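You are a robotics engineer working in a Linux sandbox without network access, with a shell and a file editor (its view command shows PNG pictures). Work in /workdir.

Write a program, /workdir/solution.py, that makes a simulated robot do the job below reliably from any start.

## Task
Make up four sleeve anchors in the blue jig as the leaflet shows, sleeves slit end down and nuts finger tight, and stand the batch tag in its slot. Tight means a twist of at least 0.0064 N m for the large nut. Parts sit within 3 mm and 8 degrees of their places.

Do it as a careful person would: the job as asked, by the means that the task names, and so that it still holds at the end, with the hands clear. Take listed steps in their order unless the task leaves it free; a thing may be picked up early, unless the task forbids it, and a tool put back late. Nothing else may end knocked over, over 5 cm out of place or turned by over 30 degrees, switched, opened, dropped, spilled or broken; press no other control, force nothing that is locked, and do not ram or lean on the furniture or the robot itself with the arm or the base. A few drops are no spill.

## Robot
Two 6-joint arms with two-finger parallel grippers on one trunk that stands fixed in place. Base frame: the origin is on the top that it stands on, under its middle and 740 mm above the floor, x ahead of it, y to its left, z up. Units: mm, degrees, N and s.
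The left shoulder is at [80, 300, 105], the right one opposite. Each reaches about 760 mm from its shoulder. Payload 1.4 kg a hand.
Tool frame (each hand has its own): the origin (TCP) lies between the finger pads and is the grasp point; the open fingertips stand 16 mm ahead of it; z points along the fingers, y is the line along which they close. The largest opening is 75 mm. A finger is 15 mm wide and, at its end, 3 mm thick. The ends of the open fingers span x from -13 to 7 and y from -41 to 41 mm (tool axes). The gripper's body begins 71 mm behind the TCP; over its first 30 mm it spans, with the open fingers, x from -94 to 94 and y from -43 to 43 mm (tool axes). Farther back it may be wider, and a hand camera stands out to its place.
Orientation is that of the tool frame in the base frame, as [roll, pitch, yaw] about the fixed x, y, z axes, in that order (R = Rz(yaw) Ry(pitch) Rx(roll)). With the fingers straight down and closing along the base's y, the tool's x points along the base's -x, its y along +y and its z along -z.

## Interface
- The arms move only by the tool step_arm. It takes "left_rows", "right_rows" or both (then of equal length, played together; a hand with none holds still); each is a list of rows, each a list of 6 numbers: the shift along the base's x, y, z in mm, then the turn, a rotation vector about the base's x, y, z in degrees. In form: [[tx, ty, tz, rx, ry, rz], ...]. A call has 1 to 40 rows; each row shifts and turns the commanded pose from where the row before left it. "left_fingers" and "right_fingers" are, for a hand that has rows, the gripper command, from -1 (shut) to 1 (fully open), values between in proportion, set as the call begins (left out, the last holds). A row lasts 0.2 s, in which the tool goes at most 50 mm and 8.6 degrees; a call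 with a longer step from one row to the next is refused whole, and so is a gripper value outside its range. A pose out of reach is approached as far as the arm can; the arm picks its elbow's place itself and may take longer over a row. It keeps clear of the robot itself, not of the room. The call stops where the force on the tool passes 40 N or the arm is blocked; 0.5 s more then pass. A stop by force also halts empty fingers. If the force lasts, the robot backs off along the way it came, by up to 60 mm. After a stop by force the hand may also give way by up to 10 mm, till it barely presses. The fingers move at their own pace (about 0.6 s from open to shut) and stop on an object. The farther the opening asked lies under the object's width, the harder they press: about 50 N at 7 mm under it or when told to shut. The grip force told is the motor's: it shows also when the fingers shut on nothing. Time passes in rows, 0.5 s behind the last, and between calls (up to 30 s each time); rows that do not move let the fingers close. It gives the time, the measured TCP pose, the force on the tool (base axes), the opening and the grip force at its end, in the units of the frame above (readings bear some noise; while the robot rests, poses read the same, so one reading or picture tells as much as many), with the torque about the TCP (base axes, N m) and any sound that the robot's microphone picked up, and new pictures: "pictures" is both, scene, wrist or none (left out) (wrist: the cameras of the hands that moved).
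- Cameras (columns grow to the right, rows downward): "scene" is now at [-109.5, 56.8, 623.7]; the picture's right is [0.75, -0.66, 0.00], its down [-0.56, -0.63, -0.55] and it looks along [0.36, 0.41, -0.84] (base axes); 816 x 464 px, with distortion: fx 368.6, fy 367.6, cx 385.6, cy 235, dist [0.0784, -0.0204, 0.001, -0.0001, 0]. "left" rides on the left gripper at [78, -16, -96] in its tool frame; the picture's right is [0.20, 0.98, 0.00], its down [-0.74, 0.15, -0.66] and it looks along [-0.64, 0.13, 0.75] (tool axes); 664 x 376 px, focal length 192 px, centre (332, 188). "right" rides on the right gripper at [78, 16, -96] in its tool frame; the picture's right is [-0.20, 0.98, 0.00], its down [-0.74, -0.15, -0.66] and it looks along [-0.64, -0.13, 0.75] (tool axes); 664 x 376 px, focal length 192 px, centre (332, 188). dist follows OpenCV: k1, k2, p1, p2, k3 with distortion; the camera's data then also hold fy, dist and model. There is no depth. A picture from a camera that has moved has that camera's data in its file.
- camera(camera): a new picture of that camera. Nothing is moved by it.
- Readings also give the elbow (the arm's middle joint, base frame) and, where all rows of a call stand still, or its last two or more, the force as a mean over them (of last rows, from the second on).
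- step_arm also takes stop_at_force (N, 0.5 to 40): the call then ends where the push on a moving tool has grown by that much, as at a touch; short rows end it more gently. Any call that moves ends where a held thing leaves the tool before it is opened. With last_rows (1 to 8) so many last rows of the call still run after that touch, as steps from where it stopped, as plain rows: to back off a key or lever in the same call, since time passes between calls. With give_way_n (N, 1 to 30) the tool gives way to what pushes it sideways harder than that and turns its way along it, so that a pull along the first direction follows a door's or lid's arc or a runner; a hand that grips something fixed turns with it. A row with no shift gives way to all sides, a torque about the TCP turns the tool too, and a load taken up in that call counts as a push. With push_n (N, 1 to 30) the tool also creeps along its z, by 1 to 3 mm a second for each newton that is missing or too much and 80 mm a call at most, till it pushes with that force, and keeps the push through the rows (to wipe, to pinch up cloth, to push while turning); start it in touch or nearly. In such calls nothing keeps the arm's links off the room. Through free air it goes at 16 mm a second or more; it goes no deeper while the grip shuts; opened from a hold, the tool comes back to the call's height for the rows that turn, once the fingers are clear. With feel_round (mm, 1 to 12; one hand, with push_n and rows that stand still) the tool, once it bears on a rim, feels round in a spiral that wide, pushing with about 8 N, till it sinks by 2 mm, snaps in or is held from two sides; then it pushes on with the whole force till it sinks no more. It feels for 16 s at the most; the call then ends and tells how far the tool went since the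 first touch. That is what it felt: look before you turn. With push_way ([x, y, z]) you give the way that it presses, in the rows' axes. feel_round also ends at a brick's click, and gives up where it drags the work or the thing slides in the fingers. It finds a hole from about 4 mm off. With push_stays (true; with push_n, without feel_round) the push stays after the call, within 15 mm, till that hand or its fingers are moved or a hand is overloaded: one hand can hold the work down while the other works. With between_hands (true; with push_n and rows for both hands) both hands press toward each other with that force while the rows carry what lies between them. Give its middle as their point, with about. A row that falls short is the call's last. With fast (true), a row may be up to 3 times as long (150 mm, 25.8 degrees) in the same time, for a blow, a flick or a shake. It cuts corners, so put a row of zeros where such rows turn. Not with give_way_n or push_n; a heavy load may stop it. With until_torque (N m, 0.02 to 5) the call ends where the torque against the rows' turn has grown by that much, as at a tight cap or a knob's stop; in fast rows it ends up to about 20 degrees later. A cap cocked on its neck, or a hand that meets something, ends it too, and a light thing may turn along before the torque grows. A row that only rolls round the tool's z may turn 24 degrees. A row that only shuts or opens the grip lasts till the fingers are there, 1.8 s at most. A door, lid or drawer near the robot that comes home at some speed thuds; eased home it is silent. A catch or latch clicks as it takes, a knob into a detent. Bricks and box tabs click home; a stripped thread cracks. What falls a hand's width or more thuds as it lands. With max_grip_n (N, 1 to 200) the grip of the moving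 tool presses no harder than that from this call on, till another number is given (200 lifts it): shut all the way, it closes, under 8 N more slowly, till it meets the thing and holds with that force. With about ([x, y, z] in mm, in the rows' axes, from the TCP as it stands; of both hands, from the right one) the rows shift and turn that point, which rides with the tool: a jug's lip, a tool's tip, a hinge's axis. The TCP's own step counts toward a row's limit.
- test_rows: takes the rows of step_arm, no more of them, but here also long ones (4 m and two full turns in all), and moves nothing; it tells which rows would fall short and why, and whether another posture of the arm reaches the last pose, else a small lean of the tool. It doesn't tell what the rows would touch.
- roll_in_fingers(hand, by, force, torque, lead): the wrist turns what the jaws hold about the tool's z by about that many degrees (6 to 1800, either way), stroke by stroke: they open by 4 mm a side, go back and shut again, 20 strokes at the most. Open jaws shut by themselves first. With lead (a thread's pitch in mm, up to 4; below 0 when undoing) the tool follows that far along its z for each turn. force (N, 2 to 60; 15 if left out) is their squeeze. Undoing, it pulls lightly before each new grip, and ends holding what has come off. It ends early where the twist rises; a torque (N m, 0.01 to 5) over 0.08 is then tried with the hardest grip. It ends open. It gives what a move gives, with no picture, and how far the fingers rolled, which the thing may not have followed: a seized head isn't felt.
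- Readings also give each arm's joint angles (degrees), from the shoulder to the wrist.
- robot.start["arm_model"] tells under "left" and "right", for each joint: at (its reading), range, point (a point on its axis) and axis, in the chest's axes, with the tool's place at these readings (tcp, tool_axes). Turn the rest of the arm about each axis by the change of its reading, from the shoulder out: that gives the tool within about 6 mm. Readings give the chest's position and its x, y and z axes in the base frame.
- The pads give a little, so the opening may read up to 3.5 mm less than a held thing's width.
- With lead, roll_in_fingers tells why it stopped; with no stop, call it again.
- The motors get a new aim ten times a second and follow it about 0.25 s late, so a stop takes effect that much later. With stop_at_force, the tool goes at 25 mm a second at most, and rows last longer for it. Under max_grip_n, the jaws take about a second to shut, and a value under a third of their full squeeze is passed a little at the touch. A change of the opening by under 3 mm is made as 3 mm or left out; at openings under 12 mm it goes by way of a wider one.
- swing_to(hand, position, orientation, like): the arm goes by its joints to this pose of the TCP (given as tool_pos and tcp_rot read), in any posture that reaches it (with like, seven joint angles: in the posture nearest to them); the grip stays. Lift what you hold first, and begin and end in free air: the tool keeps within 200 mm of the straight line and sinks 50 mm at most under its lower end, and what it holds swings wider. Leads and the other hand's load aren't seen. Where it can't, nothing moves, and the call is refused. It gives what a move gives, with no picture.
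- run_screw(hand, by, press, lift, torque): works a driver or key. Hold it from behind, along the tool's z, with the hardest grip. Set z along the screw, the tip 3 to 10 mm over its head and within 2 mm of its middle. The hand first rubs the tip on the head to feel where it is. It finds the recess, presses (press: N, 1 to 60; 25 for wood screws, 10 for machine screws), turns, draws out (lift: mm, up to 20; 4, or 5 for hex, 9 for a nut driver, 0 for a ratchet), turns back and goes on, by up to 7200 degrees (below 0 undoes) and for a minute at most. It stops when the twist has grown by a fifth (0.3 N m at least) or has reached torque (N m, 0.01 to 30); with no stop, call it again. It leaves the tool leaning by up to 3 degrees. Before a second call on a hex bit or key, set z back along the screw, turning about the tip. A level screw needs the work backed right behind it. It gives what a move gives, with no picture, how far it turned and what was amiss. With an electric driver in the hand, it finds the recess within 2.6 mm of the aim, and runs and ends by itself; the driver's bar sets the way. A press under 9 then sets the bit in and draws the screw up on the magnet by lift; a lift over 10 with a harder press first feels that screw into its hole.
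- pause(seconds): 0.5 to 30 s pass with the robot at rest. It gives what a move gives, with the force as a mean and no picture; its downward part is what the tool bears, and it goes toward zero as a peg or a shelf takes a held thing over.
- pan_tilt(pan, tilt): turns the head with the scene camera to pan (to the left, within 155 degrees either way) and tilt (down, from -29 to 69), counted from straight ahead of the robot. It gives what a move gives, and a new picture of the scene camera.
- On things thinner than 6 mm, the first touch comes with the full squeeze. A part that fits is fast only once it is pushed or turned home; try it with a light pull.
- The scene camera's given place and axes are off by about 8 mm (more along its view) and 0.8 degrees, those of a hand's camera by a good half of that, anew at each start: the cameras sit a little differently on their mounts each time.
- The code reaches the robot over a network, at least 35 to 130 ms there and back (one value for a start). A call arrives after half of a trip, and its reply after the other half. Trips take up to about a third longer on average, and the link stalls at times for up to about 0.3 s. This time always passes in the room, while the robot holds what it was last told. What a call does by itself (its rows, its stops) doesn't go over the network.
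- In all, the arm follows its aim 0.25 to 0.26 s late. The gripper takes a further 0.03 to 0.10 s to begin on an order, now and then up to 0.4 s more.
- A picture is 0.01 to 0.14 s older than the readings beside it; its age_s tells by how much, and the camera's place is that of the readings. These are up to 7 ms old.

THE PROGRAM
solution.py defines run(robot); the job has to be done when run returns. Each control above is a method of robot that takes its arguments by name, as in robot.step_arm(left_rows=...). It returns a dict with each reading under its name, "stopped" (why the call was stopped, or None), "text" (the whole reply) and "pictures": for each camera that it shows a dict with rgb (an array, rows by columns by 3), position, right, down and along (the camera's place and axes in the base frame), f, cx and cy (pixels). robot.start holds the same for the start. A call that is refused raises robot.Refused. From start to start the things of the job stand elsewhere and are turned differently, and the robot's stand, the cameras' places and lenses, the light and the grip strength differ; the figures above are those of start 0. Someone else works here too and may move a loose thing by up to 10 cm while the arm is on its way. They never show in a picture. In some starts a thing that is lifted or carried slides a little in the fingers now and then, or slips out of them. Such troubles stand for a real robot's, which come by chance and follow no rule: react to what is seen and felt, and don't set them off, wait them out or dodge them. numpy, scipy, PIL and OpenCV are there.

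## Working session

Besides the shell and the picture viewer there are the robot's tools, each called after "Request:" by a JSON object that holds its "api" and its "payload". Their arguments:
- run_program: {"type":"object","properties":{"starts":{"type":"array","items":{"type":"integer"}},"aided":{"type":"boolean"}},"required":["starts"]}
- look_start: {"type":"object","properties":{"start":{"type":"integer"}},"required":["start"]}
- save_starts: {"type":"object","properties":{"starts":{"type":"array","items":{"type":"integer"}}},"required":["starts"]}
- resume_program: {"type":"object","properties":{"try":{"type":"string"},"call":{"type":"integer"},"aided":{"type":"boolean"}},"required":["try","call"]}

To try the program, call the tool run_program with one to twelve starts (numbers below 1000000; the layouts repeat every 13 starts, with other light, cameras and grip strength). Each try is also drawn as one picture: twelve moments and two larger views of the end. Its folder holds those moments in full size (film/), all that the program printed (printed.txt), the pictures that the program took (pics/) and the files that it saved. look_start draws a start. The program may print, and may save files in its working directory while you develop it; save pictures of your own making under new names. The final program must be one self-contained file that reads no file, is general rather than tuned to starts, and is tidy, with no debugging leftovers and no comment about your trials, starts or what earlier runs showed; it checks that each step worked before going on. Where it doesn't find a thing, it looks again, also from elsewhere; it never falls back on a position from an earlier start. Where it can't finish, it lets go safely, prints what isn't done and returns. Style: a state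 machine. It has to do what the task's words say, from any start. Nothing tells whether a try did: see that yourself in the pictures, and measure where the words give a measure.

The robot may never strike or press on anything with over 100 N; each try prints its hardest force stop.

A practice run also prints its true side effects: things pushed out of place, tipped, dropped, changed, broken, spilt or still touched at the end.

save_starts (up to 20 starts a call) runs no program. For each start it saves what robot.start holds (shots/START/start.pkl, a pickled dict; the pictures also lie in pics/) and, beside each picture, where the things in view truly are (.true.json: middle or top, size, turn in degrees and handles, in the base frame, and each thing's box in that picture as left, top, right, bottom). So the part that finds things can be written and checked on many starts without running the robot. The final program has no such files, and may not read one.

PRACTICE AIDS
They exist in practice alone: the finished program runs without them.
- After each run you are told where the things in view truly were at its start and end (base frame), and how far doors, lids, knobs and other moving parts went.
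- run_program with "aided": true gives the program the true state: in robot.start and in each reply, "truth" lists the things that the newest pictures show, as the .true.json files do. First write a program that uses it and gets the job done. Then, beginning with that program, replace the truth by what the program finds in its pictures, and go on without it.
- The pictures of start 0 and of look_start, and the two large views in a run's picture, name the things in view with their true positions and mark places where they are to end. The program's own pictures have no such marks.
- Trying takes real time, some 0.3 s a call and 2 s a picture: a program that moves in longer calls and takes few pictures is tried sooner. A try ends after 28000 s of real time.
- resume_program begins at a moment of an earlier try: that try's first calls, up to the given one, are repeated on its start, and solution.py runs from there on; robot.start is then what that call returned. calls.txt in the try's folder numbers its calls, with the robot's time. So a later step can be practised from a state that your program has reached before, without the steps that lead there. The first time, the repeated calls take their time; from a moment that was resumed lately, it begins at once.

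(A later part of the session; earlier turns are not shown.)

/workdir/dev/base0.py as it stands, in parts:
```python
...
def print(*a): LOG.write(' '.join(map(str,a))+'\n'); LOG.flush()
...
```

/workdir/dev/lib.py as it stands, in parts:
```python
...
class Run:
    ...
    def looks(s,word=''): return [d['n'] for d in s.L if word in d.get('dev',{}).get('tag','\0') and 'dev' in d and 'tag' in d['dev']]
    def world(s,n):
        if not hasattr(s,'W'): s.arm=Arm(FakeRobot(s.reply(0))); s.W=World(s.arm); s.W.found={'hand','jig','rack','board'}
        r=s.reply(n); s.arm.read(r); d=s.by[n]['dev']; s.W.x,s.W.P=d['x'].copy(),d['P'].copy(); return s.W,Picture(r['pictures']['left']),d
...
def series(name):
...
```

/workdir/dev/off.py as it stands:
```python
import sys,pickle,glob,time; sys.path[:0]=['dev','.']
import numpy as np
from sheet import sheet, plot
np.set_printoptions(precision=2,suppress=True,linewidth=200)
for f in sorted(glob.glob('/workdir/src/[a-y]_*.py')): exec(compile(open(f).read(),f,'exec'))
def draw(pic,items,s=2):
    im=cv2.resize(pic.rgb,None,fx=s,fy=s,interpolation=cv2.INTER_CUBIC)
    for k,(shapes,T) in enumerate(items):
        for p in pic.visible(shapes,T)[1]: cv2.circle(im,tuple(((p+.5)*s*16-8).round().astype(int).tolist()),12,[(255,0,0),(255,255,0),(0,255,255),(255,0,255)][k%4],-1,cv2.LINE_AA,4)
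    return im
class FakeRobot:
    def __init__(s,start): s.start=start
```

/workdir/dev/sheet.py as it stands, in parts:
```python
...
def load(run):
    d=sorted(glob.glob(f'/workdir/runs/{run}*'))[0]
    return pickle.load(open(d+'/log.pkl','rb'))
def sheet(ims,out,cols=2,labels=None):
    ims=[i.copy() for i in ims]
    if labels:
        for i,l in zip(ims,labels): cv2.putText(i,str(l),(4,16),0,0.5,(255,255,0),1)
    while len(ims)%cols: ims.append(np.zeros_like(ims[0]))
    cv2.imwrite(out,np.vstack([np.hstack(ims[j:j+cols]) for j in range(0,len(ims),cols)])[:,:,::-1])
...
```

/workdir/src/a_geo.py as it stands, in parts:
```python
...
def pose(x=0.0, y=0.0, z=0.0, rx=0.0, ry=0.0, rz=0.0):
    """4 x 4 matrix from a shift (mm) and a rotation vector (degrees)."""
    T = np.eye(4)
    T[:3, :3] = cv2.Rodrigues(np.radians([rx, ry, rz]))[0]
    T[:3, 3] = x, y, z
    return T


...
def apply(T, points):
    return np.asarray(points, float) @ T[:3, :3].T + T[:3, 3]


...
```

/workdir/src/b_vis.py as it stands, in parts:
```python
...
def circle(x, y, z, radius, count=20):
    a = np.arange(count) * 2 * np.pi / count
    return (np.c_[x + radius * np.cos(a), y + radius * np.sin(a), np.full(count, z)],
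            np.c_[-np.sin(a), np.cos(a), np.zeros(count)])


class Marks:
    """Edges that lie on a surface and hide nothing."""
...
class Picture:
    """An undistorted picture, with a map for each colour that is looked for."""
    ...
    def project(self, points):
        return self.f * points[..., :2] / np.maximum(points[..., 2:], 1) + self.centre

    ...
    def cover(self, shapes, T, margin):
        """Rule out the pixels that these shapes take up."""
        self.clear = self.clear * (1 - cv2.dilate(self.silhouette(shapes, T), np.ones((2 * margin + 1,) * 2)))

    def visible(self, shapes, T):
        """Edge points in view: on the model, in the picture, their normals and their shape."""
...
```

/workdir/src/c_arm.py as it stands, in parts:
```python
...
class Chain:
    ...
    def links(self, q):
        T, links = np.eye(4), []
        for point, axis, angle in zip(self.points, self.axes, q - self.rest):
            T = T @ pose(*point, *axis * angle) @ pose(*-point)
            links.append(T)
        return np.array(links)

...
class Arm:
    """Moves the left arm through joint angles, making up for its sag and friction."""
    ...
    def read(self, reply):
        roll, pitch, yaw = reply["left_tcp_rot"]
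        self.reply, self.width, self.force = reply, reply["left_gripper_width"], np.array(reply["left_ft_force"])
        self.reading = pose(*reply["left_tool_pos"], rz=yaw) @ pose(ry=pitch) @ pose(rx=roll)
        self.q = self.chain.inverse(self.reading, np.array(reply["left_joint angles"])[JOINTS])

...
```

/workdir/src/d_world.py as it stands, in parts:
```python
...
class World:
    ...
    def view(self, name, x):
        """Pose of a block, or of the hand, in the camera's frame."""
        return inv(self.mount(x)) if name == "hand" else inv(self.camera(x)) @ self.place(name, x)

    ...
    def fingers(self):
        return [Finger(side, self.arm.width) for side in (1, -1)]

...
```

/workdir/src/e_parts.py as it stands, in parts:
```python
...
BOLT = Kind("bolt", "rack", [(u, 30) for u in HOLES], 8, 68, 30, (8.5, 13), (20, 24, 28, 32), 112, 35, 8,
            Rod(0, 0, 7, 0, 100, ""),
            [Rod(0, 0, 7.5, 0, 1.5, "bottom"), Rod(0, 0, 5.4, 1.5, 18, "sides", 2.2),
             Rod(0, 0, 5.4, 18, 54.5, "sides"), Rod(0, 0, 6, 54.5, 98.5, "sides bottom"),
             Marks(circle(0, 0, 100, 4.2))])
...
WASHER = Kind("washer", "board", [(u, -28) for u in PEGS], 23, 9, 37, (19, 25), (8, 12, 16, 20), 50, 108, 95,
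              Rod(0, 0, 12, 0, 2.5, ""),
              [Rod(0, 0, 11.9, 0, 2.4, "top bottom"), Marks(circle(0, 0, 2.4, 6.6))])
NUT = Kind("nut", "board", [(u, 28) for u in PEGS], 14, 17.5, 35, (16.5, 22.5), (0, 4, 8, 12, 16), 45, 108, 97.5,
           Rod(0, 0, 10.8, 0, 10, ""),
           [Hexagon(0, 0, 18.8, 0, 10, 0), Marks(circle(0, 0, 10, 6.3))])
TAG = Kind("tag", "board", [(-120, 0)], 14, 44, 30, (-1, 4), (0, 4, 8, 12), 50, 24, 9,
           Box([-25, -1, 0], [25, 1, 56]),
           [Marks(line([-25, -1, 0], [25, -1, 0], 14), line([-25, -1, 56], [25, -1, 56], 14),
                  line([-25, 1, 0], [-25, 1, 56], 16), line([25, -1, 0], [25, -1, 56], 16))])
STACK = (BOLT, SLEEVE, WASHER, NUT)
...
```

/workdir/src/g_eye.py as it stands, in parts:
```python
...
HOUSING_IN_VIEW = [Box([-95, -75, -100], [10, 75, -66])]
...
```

```bash
cd /workdir && awk '/^START_THREAD/{c++} c==1' runs/016_start1/dev.txt | cut -c1-150 | head -90
```

```text
START_THREAD nut (0, 28) t 635.90
      . 389 [216.41 333.94 125.17] F [2.7 0.2 3.5] w 18.10  
      . 390 [216.48 333.71 125.46] F [1.1 1.2 0.6] w 18.10  
      . 391 [216.27 333.2  125.25] F [1.6 0.9 0. ] w 35.10  
SCREW nut (0, 28) t 640.60
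      . 392 [215.4  332.57 142.16] F [-1.1 -0.2 -1. ] w 35.10  
  [392] nut check: h96 jig 65/269 shift [0.02 0.22 0.18]
    inspect 0.64/76 [ 0.24 -0.48 11.7   0.02  0.   10.72] 
      . 393 [217.04 334.76 133.79] F [-0.7 -0.8 -0.1] w 28.10  
      . 394 [217.14 336.81 130.86] F [0.7 0.  1.3] w 28.10  
  [394] nut start: h97 jig 81/80 shift [ 0.22  0.06 -0.1 ]
      . 395 [216.65 335.62 126.18] F [ 0.9 -0.3  1.2] w 28.10  
      . 396 [216.16 335.01 124.26] F [0.1 1.1 0.3] w 28.10  
      . 397 [216.45 333.89 124.17] F [-1.1  0.  -1.2] w 28.10  
      . 398 [217.24 333.57 124.39] F [-0.4  1.4 -0.3] w 18.60  
      . 399 [215.97 333.38 123.31] F [0.5 1.2 3.5] w 18.60  
    stroke 0 [ -1.07  -1.13 123.31] [0.5 1.2 3.5] [-0.01, 0.02, 0.08] 18.60 
      . 400 [215.27 333.   122.43] F [ 0.6 -1.1  0.6] w 28.60  
      . 401 [217.03 336.2  125.7 ] F [2.2 1.6 0.9] w 28.60  
      . 402 [216.83 336.51 125.7 ] F [1.3 0.3 0. ] w 18.60  
      . 403 [215.94 332.08 124.46] F [-0.1  1.2  7.5] w 18.60  
    stroke 1 [ -1.09  -2.43 124.46] [-0.1  1.2  7.5] [-0.11, 0.08, 0.02] 18.60 
      . 404 [214.47 332.19 121.05] F [ 0.2 -0.8  2.1] w 28.60  
      . 405 [218.11 335.65 124.12] F [2.7 1.  0.8] w 28.60  
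      . 406 [217.04 335.48 123.59] F [0.  0.  0.6] w 18.60  
      . 407 [215.45 331.68 122.65] F [2.6 0.7 2.3] w 18.60  
    stroke 2 [ -1.59  -2.83 122.65] [2.6 0.7 2.3] [-0.04, 0.04, 0.01] 18.60 
      . 408 [215.66 331.8  122.56] F [1.2 0.  0.5] w 28.60  
      . 409 [217.65 335.76 122.29] F [ 3.7 -0.3  1.2] w 28.60  
      . 410 [217.14 335.88 122.6 ] F [ 1.5 -0.5  0.8] w 18.60  
      . 411 [215.47 331.79 121.65] F [0.2 0.1 3.2] w 18.60  
    stroke 3 [ -1.56  -2.72 121.65] [0.2 0.1 3.2] [-0.05, 0.04, 0.01] 18.60 
      . 412 [214.97 331.79 121.46] F [0.9 0.9 0.6] w 28.60  
      . 413 [217.93 335.66 120.62] F [2.4 0.7 0.9] w 28.60  
      . 414 [217.45 336.2  120.61] F [ 1.7 -0.9  0.3] w 18.60  
      . 415 [215.18 331.69 120.16] F [1.4 0.3 2.6] w 18.60  
    stroke 4 [ -1.86  -2.82 120.16] [1.4 0.3 2.6] [-0.01, 0.01, 0.01] 18.60 
      . 416 [215.37 331.79 120.16] F [1.1 0.4 2. ] w 28.60  
      . 417 [217.15 335.35 119.5 ] F [0.9 1.  0.9] w 28.60  
      . 418 [216.66 335.38 119.4 ] F [ 0.7 -0.3  0.9] w 18.60  
      . 419 [216.09 332.2  118.55] F [1.3 0.3 2.1] w 18.60  
    stroke 5 [ -0.95  -2.31 118.55] [1.3 0.3 2.1] [-0.02, 0.04, -0.02] 18.60 
      . 420 [216.08 331.9  118.47] F [0.8 0.5 1. ] w 28.60  
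      . 421 [217.14 335.12 118.11] F [ 1.6 -0.8  2.3] w 28.60  
      . 422 [216.76 335.65 118.09] F [ 1.1 -0.3  1.4] w 18.60  
      . 423 [216.07 331.29 117.46] F [1.7 0.6 1.1] w 18.60  
    stroke 6 [ -0.97  -3.22 117.46] [1.7 0.6 1.1] [0.04, 0.03, 0.02] 18.60 
      . 424 [216.28 331.51 117.37] F [0.9 0.3 0.6] w 28.60  
      . 425 [217.56 336.15 116.22] F [1.8 0.2 1. ] w 28.60  
      . 426 [216.67 335.87 116.29] F [ 0.9 -0.7  0.4] w 18.60  
      . 427 [216.81 331.41 115.38] F [1.3 0.3 2.6] w 18.60  
    stroke 7 [ -0.22  -3.1  115.38] [1.3 0.3 2.6] [-0.05, -0.03, 0.04] 18.60 
      . 428 [215.57 330.59 114.46] F [0.9 1.  0.6] w 28.60  
      . 429 [217.37 335.94 115.2 ] F [2.  0.5 1.5] w 28.60  
      . 430 [216.38 335.47 115.49] F [1.4 0.4 1.1] w 18.60  
      . 431 [216.59 332.2  114.65] F [-0.3  0.6  2.1] w 18.60  
    stroke 8 [ -0.45  -2.31 114.65] [-0.3  0.6  2.1] [0.0, -0.04, 0.04] 18.60 
      . 432 [216.59 332.3  114.55] F [ 0.8 -0.5  1.4] w 28.60  
      . 433 [216.89 336.36 114.38] F [ 1.  -0.7  1. ] w 28.60  
      . 434 [215.38 335.78 114.71] F [-0.2  0.1  1.7] w 19.20  
      . 435 [218.59 332.1  115.07] F [0.6 0.4 2.7] w 19.00  
    stroke 9 [  1.55  -2.41 115.07] [0.6 0.4 2.7] [-0.06, -0.05, 0.04] 19.00 
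      . 436 [218.49 331.99 114.86] F [-0.2 -0.6  0.2] w 28.10  
      . 437 [218.55 335.82 114.53] F [1.4 0.1 1.2] w 28.10  
      . 438 [216.18 334.86 114.88] F [ 1.6 -0.2  2.7] w 19.20  
      . 439 [218.76 332.28 115.14] F [0.3 0.3 2.3] w 19.00  
    stroke 10 [  1.72  -2.23 115.14] [0.3 0.3 2.3] [0.01, -0.03, 0.03] 19.00 
      . 440 [218.46 332.49 114.83] F [ 1.3 -0.9  2. ] w 28.00  
      . 441 [217.56 335.42 114.61] F [1.9 0.3 1.6] w 28.10  
      . 442 [215.68 334.82 115.06] F [1.  0.8 3.1] w 19.00  
      . 443 [218.66 332.49 115.24] F [0.  0.3 1.7] w 19.00  
    stroke 11 [  1.63  -2.02 115.24] [0.  0.3 1.7] [-0.02, -0.04, 0.05] 19.00 
      . 444 [218.36 332.59 115.04] F [1.4 0.3 1.5] w 28.00  
      . 445 [218.65 335.29 114.12] F [ 1.6 -0.6  0.5] w 28.00  
      . 446 [218.45 335.2  113.82] F [ 1.4 -0.7  1.3] w 21.10  
      . 447 [218.05 332.78 112.15] F [ 0.1 -0.2  8.3] w 21.10  
    stroke 12 [  1.02  -1.73 112.15] [ 0.1 -0.2  8.3] [-0.13, 0.05, 0.04] 21.10 
      . 448 [216.72 333.29 112.7 ] F [-1.7 -0.2 -2.5] w 21.10  
      . 449 [216.52 332.4  112.33] F [-1.2  0.6 -0.8] w 28.10  
      . 450 [217.37 335.03 113.81] F [ 2.2 -0.3  0.3] w 28.10  
      . 451 [218.24 334.44 114.76] F [ 1.1 -1.   0.5] w 18.80  
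      . 452 [213.79 332.99 114.14] F [ 0.  -0.9 11.4] w 18.80  
    stroke 13 [ -3.25  -1.52 114.14] [ 0.  -0.9 11.4] [-0.18, 0.17, 0.05] 18.80 
      . 453 [214.86 333.72 114.51] F [-2.1 -1.3  1.1] w 18.80  
      . 454 [215.35 333.72 114.41] F [-1.1  0.1 -0.3] w 27.70  
CHECK nut (0, 28) t 771.50
      . 455 [215.37 332.57 129.1 ] F [-1.7  0.3 -1.4] w 27.70  
  [455] nut check: h91 jig 89/88 shift [ 0.06  0.04 -0.17]
    inspect 0.65/76 [ 0.6  -0.13  2.56  0.01  0.02 20.6 ] 
CHOOSE nut (0, 28) t 773.10
```

```bash
cd /workdir && cat > dev/t17.py <<'E'
exec(open('/workdir/dev/lib.py').read())
C,Q,N,F=series('016_start1'); R=Run('016_start1'); print(len(C))
arm=Arm(FakeRobot(R.L[0]['reply']))
for n in R.looks('stroke'): print(n,'turn lag',C[n]-Q[n],'Mz',R.by[n]['reply']['left_wrist_torque'][2],'Fz',F[n],' open',C[n-2]-Q[n-2])
# sag against the camera's weight
X=[];Y=[]
for n in range(1,len(C)):
    if N[n]<8 or abs(F[n])>4 or R.by[n]['reply']['left_gripper_width']<25: continue
    L=arm.chain.links(Q[n]); T=L[-1]@arm.chain.tool; ax=np.einsum('kij,kj->ki',L[:,:3,:3],arm.chain.axes); pt=np.einsum('kij,kj->ki',L[:,:3,:3],arm.chain.points)+L[:,:3,3]
    tq=lambda p:(np.cross(apply(T,p)-pt,[0,0,1])*ax).sum(1)/100
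    X.append(np.c_[tq([0,0,-120]),tq([78,0,-120])-tq([0,0,-120]),np.sign(Q[n]-Q[n-1]),np.ones(6)]); Y.append(C[n]-Q[n])
X=np.array(X);Y=np.array(Y)
for j in range(6):
    c=np.linalg.lstsq(X[:,j],Y[:,j],rcond=1e-3)[0]; print(j,c,'std',Y[:,j].std(),'res',(Y[:,j]-X[:,j]@c).std(),len(Y))
E
python3 dev/t17.py
```

```text
747
399 turn lag [ 0.11  0.86  0.17 -0.8  -0.72 -0.74] Mz 0.08 Fz 3.5  open [ 1.22  1.01 -0.79 -0.57  0.04  0.78]
403 turn lag [-0.04  1.17  0.52 -1.08 -0.43 -0.87] Mz 0.02 Fz 7.5  open [ 0.95  0.72 -0.07 -0.22  0.13  0.92]
407 turn lag [-0.11  1.   -0.26 -0.52 -0.35 -0.76] Mz 0.01 Fz 2.3  open [ 0.63  0.73 -0.22  0.14  0.15  0.91]
411 turn lag [ 0.03  0.88 -0.21 -0.55 -0.25 -0.72] Mz 0.01 Fz 3.2  open [ 0.73  0.48 -0.31  0.13  0.16  1.09]
415 turn lag [-0.01  1.02 -0.42 -0.38 -0.24 -0.96] Mz 0.01 Fz 2.6  open [ 0.76  0.76 -0.65  0.49  0.24  0.84]
419 turn lag [ 0.1   0.93 -0.56 -0.05 -0.34 -0.84] Mz -0.02 Fz 2.1  open [ 0.75  0.73 -0.7   0.35  0.22  0.92]
423 turn lag [-0.14  0.85 -0.56 -0.09 -0.25 -0.88] Mz 0.02 Fz 1.1  open [ 0.56  0.87 -0.88  0.48  0.05  0.53]
427 turn lag [ 0.14  0.63 -0.68  0.25 -0.05 -0.91] Mz 0.04 Fz 2.6  open [ 0.88  0.85 -1.09  0.9   0.15  0.95]
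431 turn lag [ 0.01  0.98 -0.96  0.41 -0.44 -0.73] Mz 0.04 Fz 2.1  open [ 0.83  0.69 -1.04  0.78  0.13  0.9 ]
435 turn lag [ 0.04  0.83 -0.79  0.77 -0.41 -0.98] Mz 0.04 Fz 2.7  open [ 1.04  0.62 -1.06  0.74  0.16  1.11]
439 turn lag [-0.2   0.84 -0.83  0.82 -0.71 -1.02] Mz 0.03 Fz 2.3  open [ 0.67  0.67 -1.04  1.01  0.15  0.64]
443 turn lag [-0.12  0.97 -0.88  0.84 -0.72 -0.94] Mz 0.05 Fz 1.7  open [ 0.6   0.77 -1.07  0.77  0.05  0.47]
447 turn lag [-0.22  1.61  0.09 -0.18 -0.9  -1.31] Mz 0.04 Fz 8.3  open [ 0.39  0.68 -1.11  1.03  0.02  0.26]
452 turn lag [ 0.03  1.78  0.52 -1.59 -0.57 -1.19] Mz 0.05 Fz 11.4  open [ 0.66  0.74 -1.27  0.9   0.22  0.63]
487 turn lag [-0.53  0.79 -0.69  0.4  -0.3  -1.52] Mz 0.0 Fz 3.1  open [ 0.5   1.5  -1.96  0.86  0.19  0.06]
491 turn lag [-0.52  0.82 -0.16 -0.01 -0.06 -1.4 ] Mz 0.01 Fz 6.2  open [-0.02  0.86 -1.22  0.93  0.26  0.19]
495 turn lag [-0.25  0.67 -0.66  0.53  0.12 -0.94] Mz 0.02 Fz 3.2  open [ 0.32  1.14 -1.27  0.8   0.36  0.23]
499 turn lag [-0.38  0.91 -1.    0.77  0.16 -1.07] Mz 0.03 Fz 2.6  open [ 0.42  1.1  -1.43  0.9   0.18  0.32]
503 turn lag [-0.34  0.41 -0.6   0.58  0.09 -1.33] Mz -0.01 Fz 2.4  open [ 0.24  1.14 -1.33  0.74  0.09 -0.06]
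507 turn lag [-0.29  0.97 -0.78  0.53  0.24 -1.38] Mz 0.0 Fz 4.0  open [ 0.4   0.86 -1.04  0.75  0.19  0.21]
511 turn lag [-0.09  0.88 -0.76  0.65  0.33 -1.18] Mz 0.03 Fz 4.0  open [ 0.63  1.19 -1.37  0.77  0.38  0.74]
515 turn lag [-0.42  0.75 -0.72  0.56  0.21 -1.11] Mz -0.03 Fz 2.3  open [ 0.66  1.3  -1.35  0.72  0.29  0.38]
519 turn lag [ 0.03  0.8  -0.68  0.64  0.69 -0.95] Mz 0.0 Fz 2.9  open [ 0.7   0.97 -1.17  0.87  0.16  0.41]
523 turn lag [-0.24  0.84 -0.88  0.66  0.3  -1.33] Mz 0.06 Fz 2.5  open [ 0.37  1.08 -1.15  0.64  0.3   0.38]
527 turn lag [-0.22  0.8  -0.87  0.62  0.34 -1.11] Mz -0.01 Fz 3.7  open [-0.02  0.84 -1.16  0.88  0.2  -0.12]
531 turn lag [-0.19  0.96 -0.98  0.84  0.42 -1.38] Mz 0.04 Fz 4.6  open [ 0.6   1.26 -1.45  0.97  0.18  0.61]
535 turn lag [ 0.08  1.71  0.59 -0.87  0.28 -1.49] Mz 0.1 Fz 10.8  open [ 0.45  1.3  -1.52  0.78  0.2   0.06]
540 turn lag [-0.3   1.58  0.61 -0.82  0.2  -1.98] Mz 0.06 Fz 12.9  open [ 0.63  1.01 -1.32  0.98  0.17  0.34]
576 turn lag [ 0.84  0.57 -0.51  0.43 -0.18 -0.24] Mz 0.03 Fz 3.9  open [ 1.51  0.87 -1.16  1.04  0.13  1.04]
580 turn lag [ 0.93  0.8  -0.27  0.06  0.01 -0.24] Mz 0.03 Fz 5.3  open [ 1.48  0.55 -1.08  1.2   0.17  1.12]
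584 turn lag [ 0.89  0.16 -0.45  0.48  0.12 -0.29] Mz 0.03 Fz 1.1  open [ 1.48  0.94 -1.3   1.24  0.17  1.22]
588 turn lag [ 0.81  0.35 -0.57  0.46 -0.02 -0.07] Mz -0.02 Fz 0.6  open [ 1.25  1.06 -1.31  1.32  0.19  1.11]
592 turn lag [ 1.02  0.12 -0.68  0.74 -0.11 -0.16] Mz 0.01 Fz 2.2  open [ 1.1   0.91 -1.52  1.37  0.17  0.84]
596 turn lag [ 0.73  0.27 -0.63  0.38 -0.02 -0.06] Mz 0.06 Fz 2.1  open [ 1.15  0.79 -1.27  1.45  0.13  1.  ]
600 turn lag [ 0.62  0.01 -0.26 -0.03 -0.28 -0.38] Mz 0.03 Fz 3.2  open [ 0.8   0.68 -0.93  1.1   0.27  0.45]
604 turn lag [ 0.81  0.34 -0.42  0.18 -0.04 -0.18] Mz 0.01 Fz 0.5  open [ 1.12  0.85 -1.01  1.04  0.24  0.86]
608 turn lag [ 1.03  0.26 -0.48  0.2   0.12 -0.06] Mz 0.03 Fz 3.0  open [ 1.08  0.67 -1.03  1.22  0.14  0.72]
612 turn lag [ 0.71 -0.   -0.49  0.4  -0.17 -0.29] Mz 0.05 Fz 3.0  open [ 1.16  0.5  -0.88  1.06  0.26  0.99]
616 turn lag [ 0.89  0.22 -0.4   0.14 -0.07 -0.2 ] Mz 0.04 Fz 2.7  open [ 1.16  0.6  -0.86  1.15  0.34  1.  ]
620 turn lag [ 0.85  0.3  -0.49  0.14 -0.1  -0.34] Mz -0.01 Fz 1.4  open [ 0.78  0.5  -0.85  1.19  0.08  0.62]
624 turn lag [ 0.73  1.33  0.85 -1.26 -0.42 -0.53] Mz 0.04 Fz 10.1  open [ 0.83  0.47 -0.8   1.    0.15  0.97]
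629 turn lag [ 0.82  1.15  0.97 -1.25 -0.28 -0.64] Mz 0.06 Fz 10.0  open [ 0.84  0.7  -1.    1.07  0.15  0.88]
659 turn lag [-0.07  0.36  0.25 -0.22 -0.17 -0.75] Mz 0.05 Fz 4.5  open [ 0.02  1.17 -0.83  0.25  0.06 -0.52]
663 turn lag [-0.51  0.16  0.42  0.02 -0.55 -1.59] Mz 0.01 Fz 5.1  open [-0.14  0.75 -0.84  0.61  0.4  -0.21]
667 turn lag [-0.25  0.29 -0.32  0.49  0.03 -1.03] Mz 0.03 Fz 0.7  open [ 0.18  0.71 -0.8   0.76  0.36  0.02]
671 turn lag [-0.92  0.34 -0.46  0.63 -0.75 -1.8 ] Mz 0.04 Fz 2.0  open [-0.17  0.9  -1.    0.63  0.4  -0.14]
675 turn lag [-0.19  0.32 -0.21  0.35 -0.06 -1.27] Mz 0.01 Fz 0.9  open [-0.    0.78 -0.66  0.59  0.28 -0.27]
679 turn lag [-0.44 -0.27  0.21  0.24 -0.28 -1.63] Mz 0.02 Fz 0.7  open [ 0.    0.71 -0.74  0.56  0.4  -0.07]
683 turn lag [-0.47 -0.04  0.21  0.12 -0.37 -1.66] Mz 0.03 Fz 3.3  open [-0.08  0.98 -0.62  0.39  0.42 -0.24]
687 turn lag [-0.61  0.09 -0.12  0.52 -0.55 -1.89] Mz 0.03 Fz 1.2  open [-0.02  1.13 -0.94  0.69  0.39 -0.18]
691 turn lag [-0.8   0.04 -0.13  0.48 -0.66 -1.89] Mz 0.01 Fz 0.4  open [-0.05  1.15 -0.94  0.58  0.33 -0.31]
695 turn lag [-0.81 -0.14  0.03  0.38 -0.47 -2.1 ] Mz 0.04 Fz 1.0  open [ 0.21  0.94 -0.69  0.42  0.37 -0.15]
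699 turn lag [-0.78 -0.29  0.11  0.28 -0.78 -2.08] Mz 0.02 Fz 0.4  open [-0.16  0.88 -0.61  0.38  0.37 -0.42]
703 turn lag [-0.89  0.21 -0.04  0.34 -0.75 -1.98] Mz 0.0 Fz 1.5  open [-0.35  0.81 -0.66  0.24  0.22 -0.63]
707 turn lag [-0.67  1.    1.5  -1.22 -0.59 -2.33] Mz 0.02 Fz 8.5  open [-0.25  0.94 -0.64  0.31  0.23 -0.52]
712 turn lag [-0.77  0.98  1.56 -1.26 -0.69 -2.53] Mz 0.06 Fz 9.2  open [-0.27  0.86 -0.51  0.2   0.32 -0.83]
0 [ 0.   -0.   -0.03  0.37] std 0.4771609371226075 res 0.47665351904857345 109
1 [-0.16 -1.16  0.26  0.85] std 0.3595482186525221 res 0.2842118757456819 109
2 [-0.26  1.27  0.23 -1.9 ] std 0.6005680792822824 res 0.49975652216466554 109
3 [ 1.58 -1.7   0.06  0.89] std 0.6366731395452123 res 0.3759890461809862 109
4 [-0.81  0.37  0.04  0.14] std 0.18942621146549166 res 0.18027465131544695 109
5 [2.11 3.73 0.28 0.21] std 0.5167272791486011 res 0.45309921594630437 109
```

```bash
cd /workdir && cat > dev/t18.py <<'E'
exec(open('/workdir/dev/lib.py').read())
ims=[]
for f in ['runs/016_start1/pics/'+x for x in sorted(os.listdir('runs/016_start1/pics')) if 'left.png' in x][-9:-1:2]+[sorted(glob.glob(f'runs/007_start{s}/pics/*left.png'))[k] for s in (0,3,6,9,11) for k in (-2,-4)][:8]:
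    j=json.load(open(f[:-4]+'.json')); p=Picture(dict(rgb=np.array(Image.open(f).convert('RGB')),f=192,cx=332,cy=188,right=[1,0,0],down=[0,1,0],along=[0,0,1],position=[0,0,0]))
    g=p.green; base=np.median(g[g>np.percentile(g,85)]); print(f,base,np.percentile(g,[99,99.9]))
    m=np.clip((g-base)/.6,0,1); ims+= [p.rgb[:300,100:560],np.uint8(np.dstack([m]*3)*255)[:300,100:560]]
sheet(ims,'tmp/a.png',4,['']*len(ims))
E
sed -i '1s/^/import os,json\n/' dev/t18.py; python3 dev/t18.py
```

```text
runs/016_start1/pics/776_left.png 0.12507772 [0.14 0.27]
runs/016_start1/pics/780_left.png 0.13664007 [0.15 0.35]
runs/016_start1/pics/785_left.png 0.13455606 [0.15 0.43]
runs/016_start1/pics/791_left.png 0.13483119 [0.15 0.47]
runs/007_start0/pics/044_left.png 0.10129261 [0.57 0.6 ]
runs/007_start0/pics/041_left.png 0.10707426 [0.11 0.44]
runs/007_start3/pics/044_left.png 0.1475997 [0.57 0.62]
runs/007_start3/pics/041_left.png 0.15362978 [0.16 0.55]
runs/007_start6/pics/044_left.png 0.124665976 [0.14 0.44]
runs/007_start6/pics/041_left.png 0.12453866 [0.37 0.62]
runs/007_start9/pics/044_left.png 0.10383129 [0.12 0.48]
runs/007_start9/pics/041_left.png 0.11474943 [0.12 0.49]
```

View /workdir/tmp/a.png

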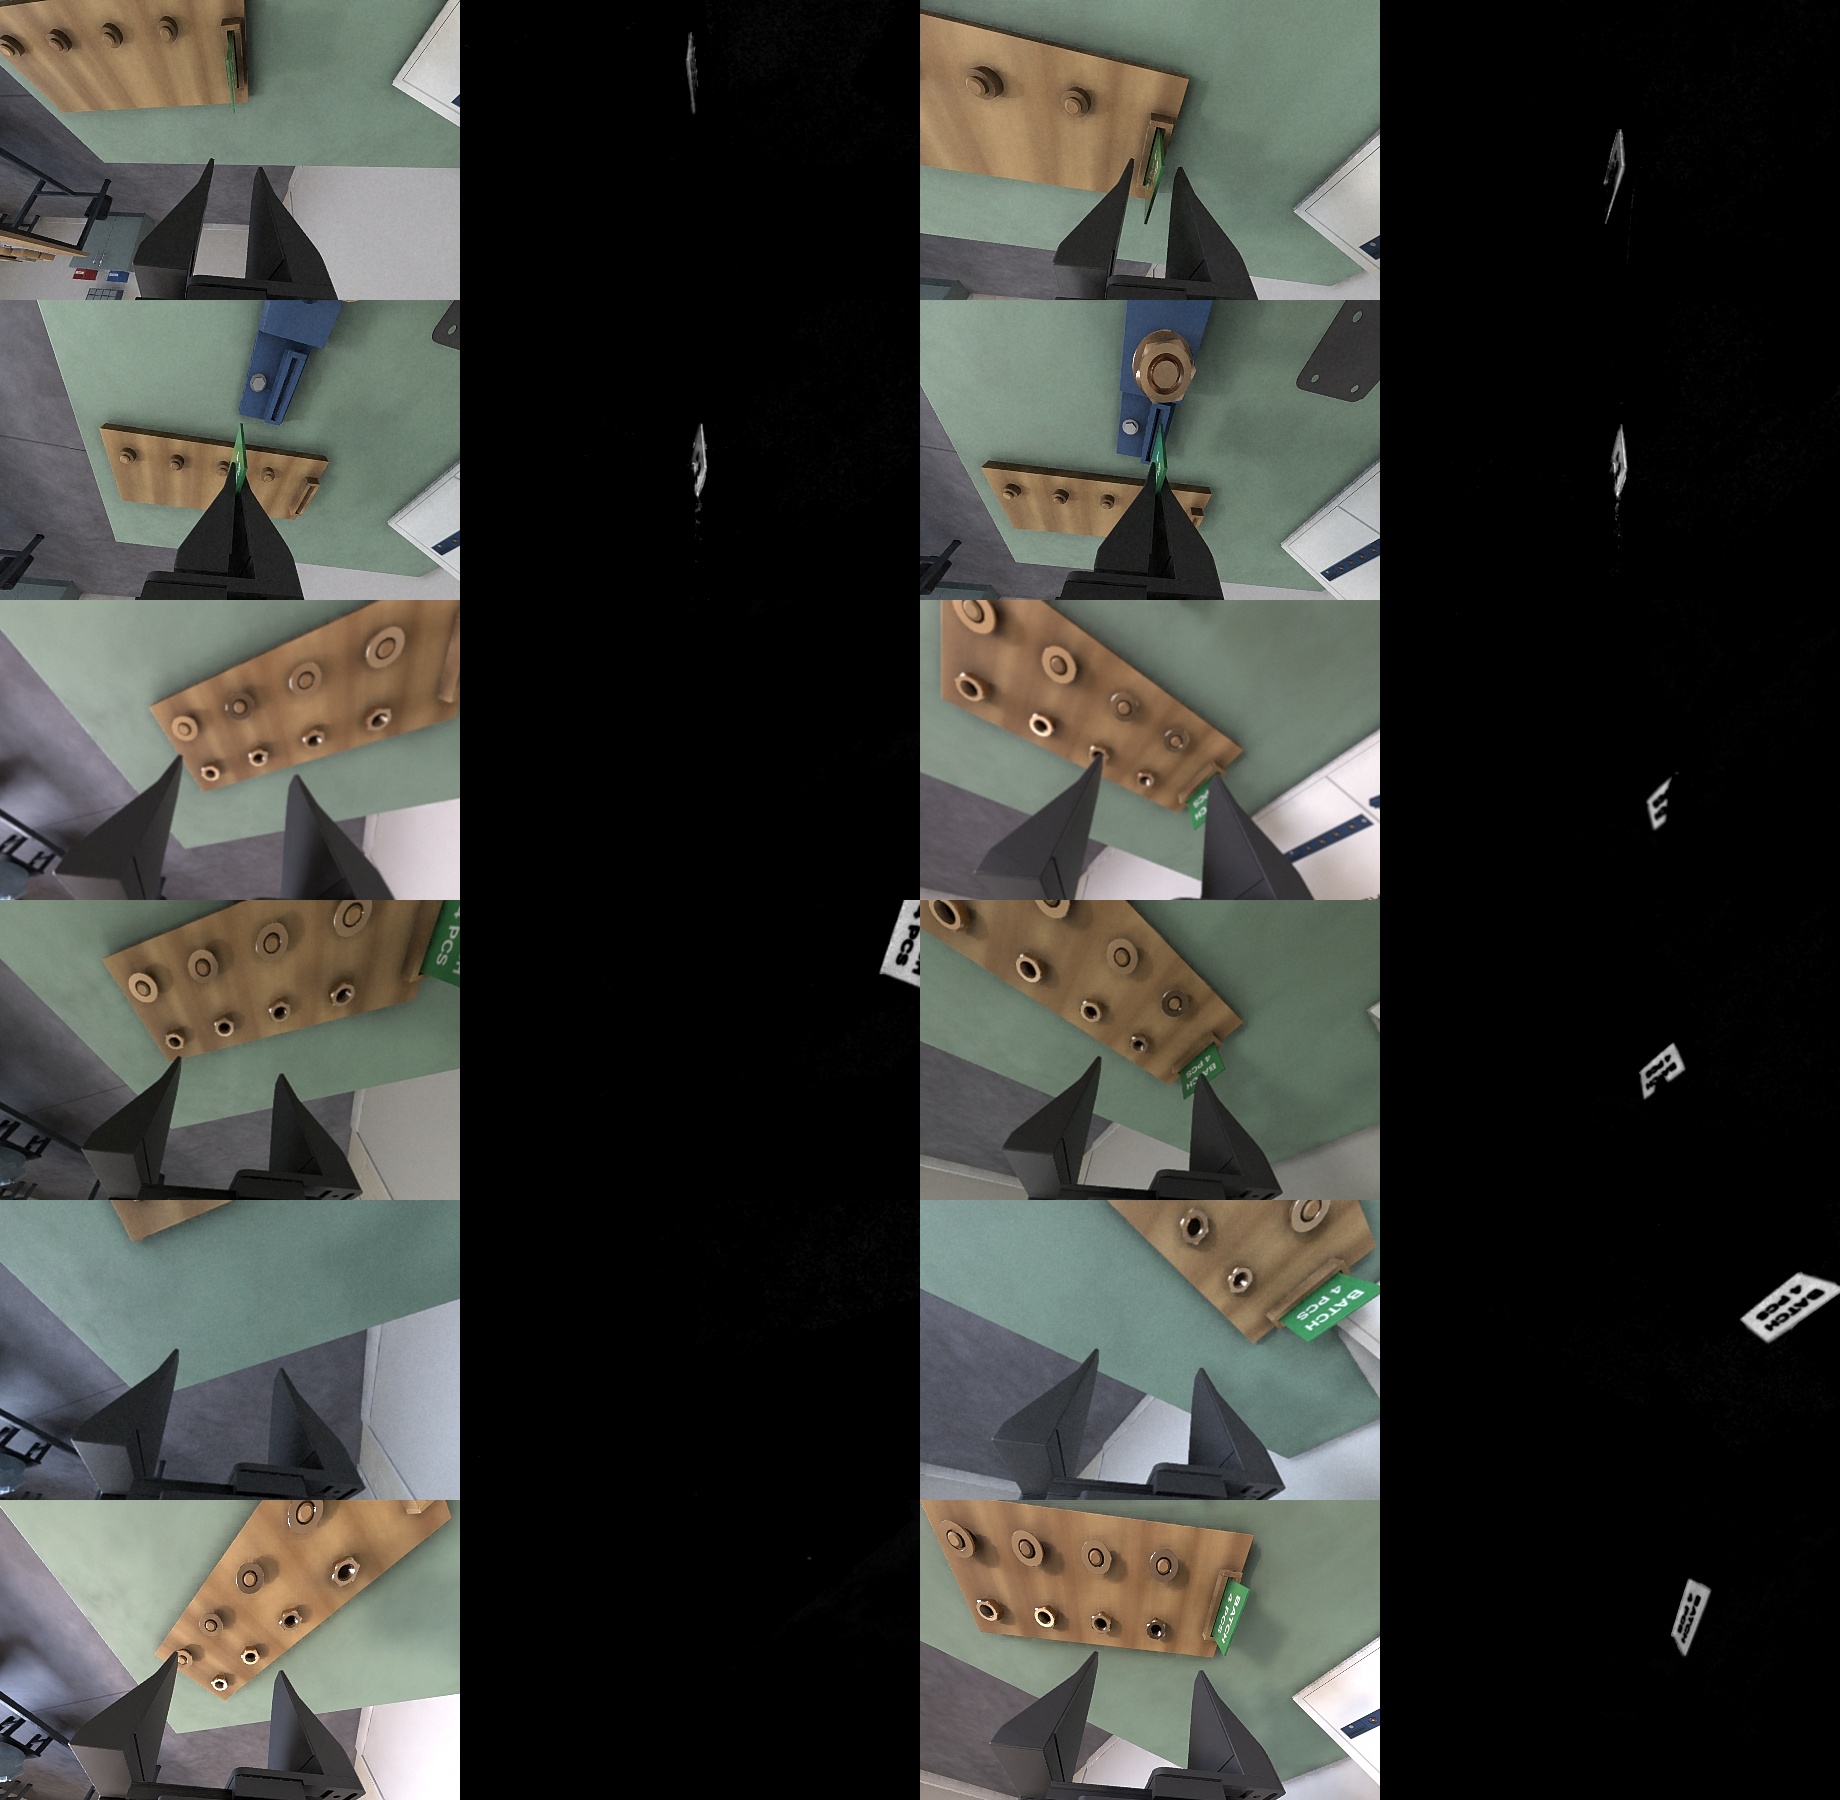

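```bash
cd /workdir && cat > dev/off.py <<'E'
import sys,pickle,glob,time,os,json; sys.path[:0]=['/workdir/dev','/workdir']
import numpy as np
from sheet import sheet, plot
np.set_printoptions(precision=2,suppress=True,linewidth=200)
note=keep=lambda *a,**k:None
truth_at=truth_of=lambda *a:''
from copy import deepcopy
for f in sorted(glob.glob('/workdir/src/[a-y]_*.py')): exec(compile(open(f).read(),f,'exec'))
def draw(pic,items,s=2):
    im=cv2.resize(pic.rgb,None,fx=s,fy=s,interpolation=cv2.INTER_CUBIC)
    for k,(shapes,T) in enumerate(items):
        for p in pic.visible(shapes,T)[1]: cv2.circle(im,tuple(((p+.5)*s*16-8).round().astype(int).tolist()),16,[(255,0,0),(255,255,0),(0,255,255),(255,0,255)][k%4],-1,cv2.LINE_AA,4)
    return im
def zoom(pic,items,point,s=6,h=35):
    c=np.clip(pic.project(point).astype(int),h,np.array([664,376])-h); return draw(pic,items,s)[(c[1]-h)*s:(c[1]+h)*s,(c[0]-h)*s:(c[0]+h)*s]
class FakeRobot:
    def __init__(s,start): s.start=start
K={k.name:k for k in (*STACK,TAG)}
E
cat > dev/t19.py <<'E'
exec(open('/workdir/dev/lib.py').read())
R=Run('016_start1'); ims=[]; lab=[]
for n in R.looks('check'):
    W,pic,d=R.world(n); kind=K[d['tag'].split()[0]]
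    if kind is TAG: continue
    place=d['fitted'][kind.name][-1]; V=W.view('jig',W.x); pic.cover(W.fingers()+HOUSING_IN_VIEW,W.view('hand',W.x),1)
    if len(d['fitted'][kind.name])>2 and kind is not NUT: continue
    c=apply(V,[*place,95 if kind is not BOLT else 88]); ims.append(zoom(pic,[([Marks(circle(0,0,108,4.2)),Marks(circle(0,0,97.5,11.9))][:1+(kind in(WASHER,NUT))],V@pose(*place))],c,5,36)); lab.append(f'{n} {d["tag"]}')
sheet(ims,'tmp/a.png',5,lab)
E
python3 dev/t19.py
```

```text
(no output)
```

View /workdir/tmp/a.png

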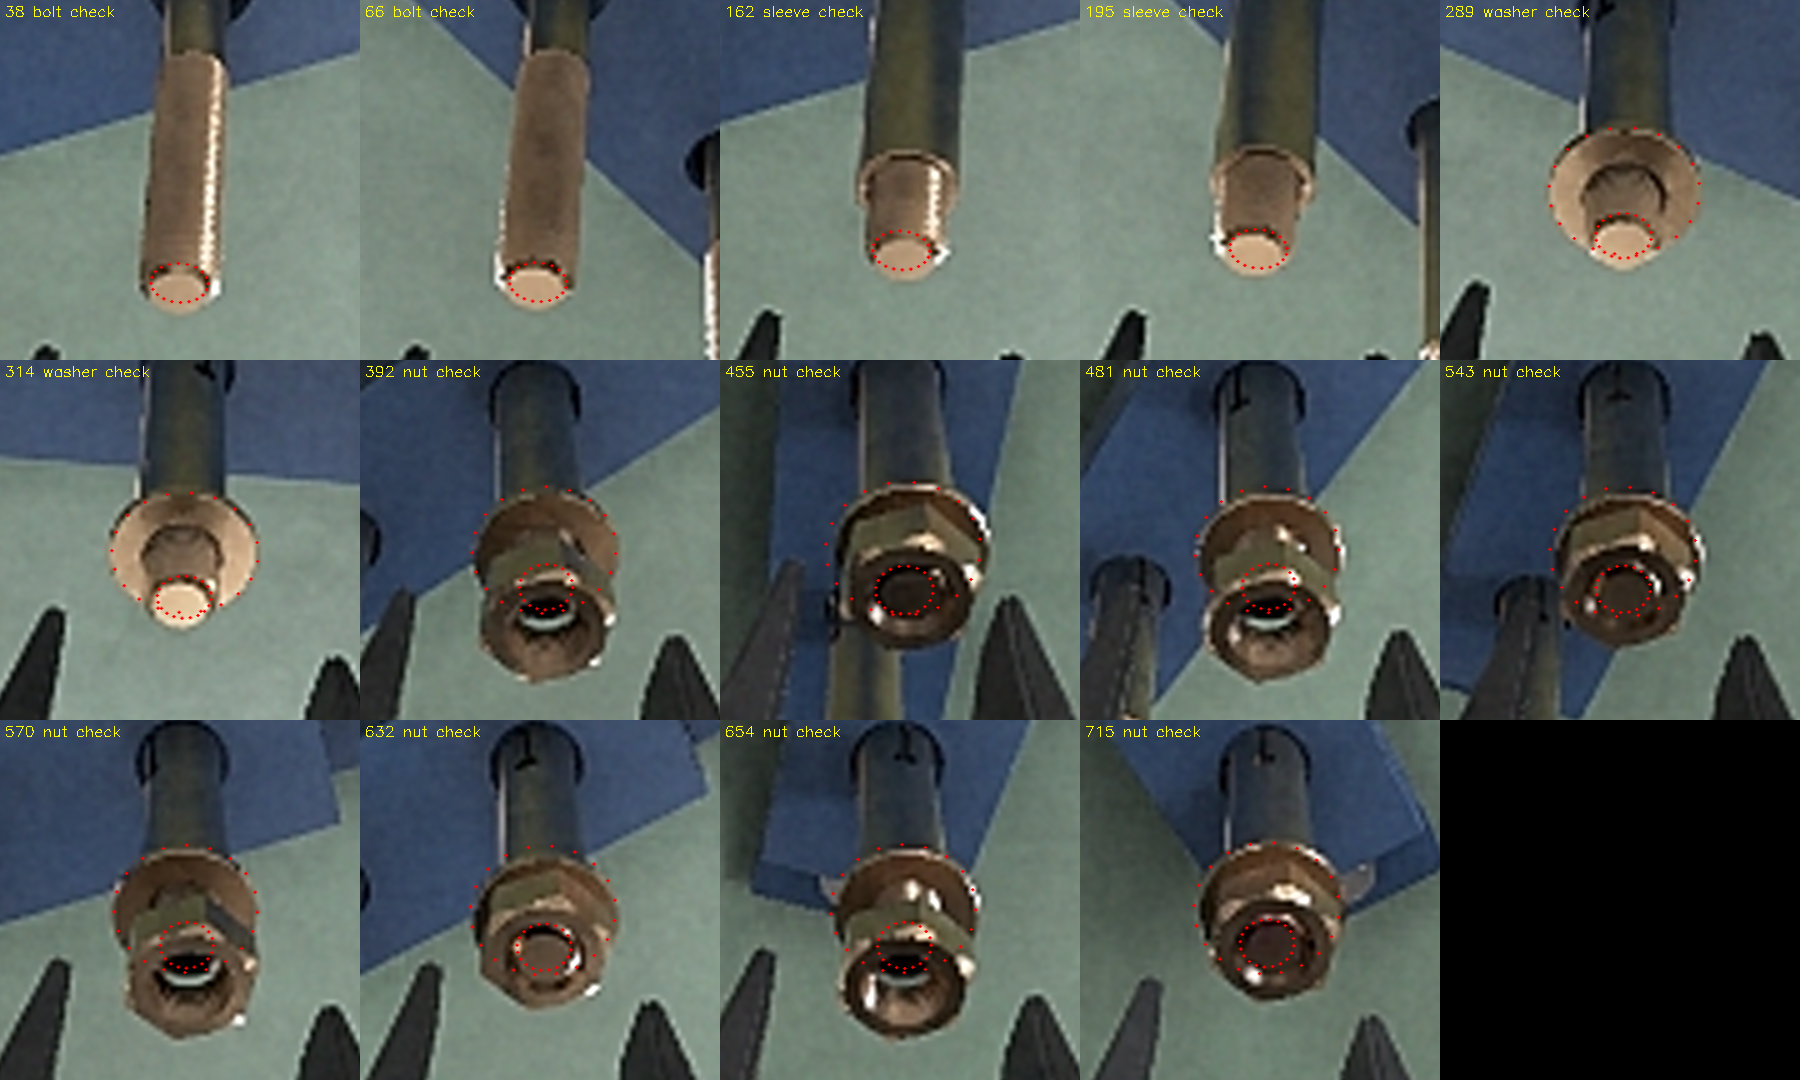

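```bash
cd /workdir; ls; ls src dev runs; wc -l src/*.py dev/*.py; cat mk.sh
```

```text
__pycache__
dev
kin.py
mk.sh
pics
runs
shots
solution.py
src
start0
tmp
dev:
an2.py
ba.py
base0.py
dry.py
e1.py
e2.py
e3.py
e4.py
hook.py
lib.py
off.py
sheet.py
t1.py
t10.py
t11.py
t12.py
t13.py
t14.py
t15.py
t16.py
t17.py
t18.py
t19.py
t2.py
t3.py
t4.py
t5.py
t6.py
t7.py
view.py
vis0.py
x0.py
x1.py
x2.py
x3.py
x4.py
x5.py

runs:
002_start1
003_start0
004_start1
005_start1
006_start1
007_start0
007_start11
007_start3
007_start6
007_start9
008_start4
009_start0
010_start1
011_start1
012_start1
013_start1
014_start1
015_start1
016_start1

src:
a_geo.py
b_vis.py
c_arm.py
d_world.py
e_parts.py
f_hand.py
g_eye.py
h_job.py
    53 src/a_geo.py
   289 src/b_vis.py
    95 src/c_arm.py
   143 src/d_world.py
    71 src/e_parts.py
   134 src/f_hand.py
    74 src/g_eye.py
   325 src/h_job.py
    12 dev/an2.py
    35 dev/ba.py
    43 dev/base0.py
    42 dev/dry.py
    18 dev/e1.py
    21 dev/e2.py
    20 dev/e3.py
    14 dev/e4.py
    33 dev/hook.py
    25 dev/lib.py
    18 dev/off.py
    26 dev/sheet.py
    16 dev/t1.py
    19 dev/t10.py
     7 dev/t11.py
    31 dev/t12.py
    20 dev/t13.py
     5 dev/t14.py
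    17 dev/t15.py
    20 dev/t16.py
    14 dev/t17.py
     8 dev/t18.py
     9 dev/t19.py
    18 dev/t2.py
    39 dev/t3.py
    33 dev/t4.py
     8 dev/t5.py
    12 dev/t6.py
    37 dev/t7.py
     5 dev/view.py
   125 dev/vis0.py
    74 dev/x0.py
    37 dev/x1.py
    57 dev/x2.py
    22 dev/x3.py
    25 dev/x4.py
    18 dev/x5.py
  2167 total
#!/bin/bash
cd /workdir
if [ -z "$1" ]; then cat src/[a-y]_*.py dev/hook.py > solution.py; else cat src/[a-y]_*.py dev/hook.py dev/$1.py > solution.py; fi
python3 -m py_compile solution.py
```

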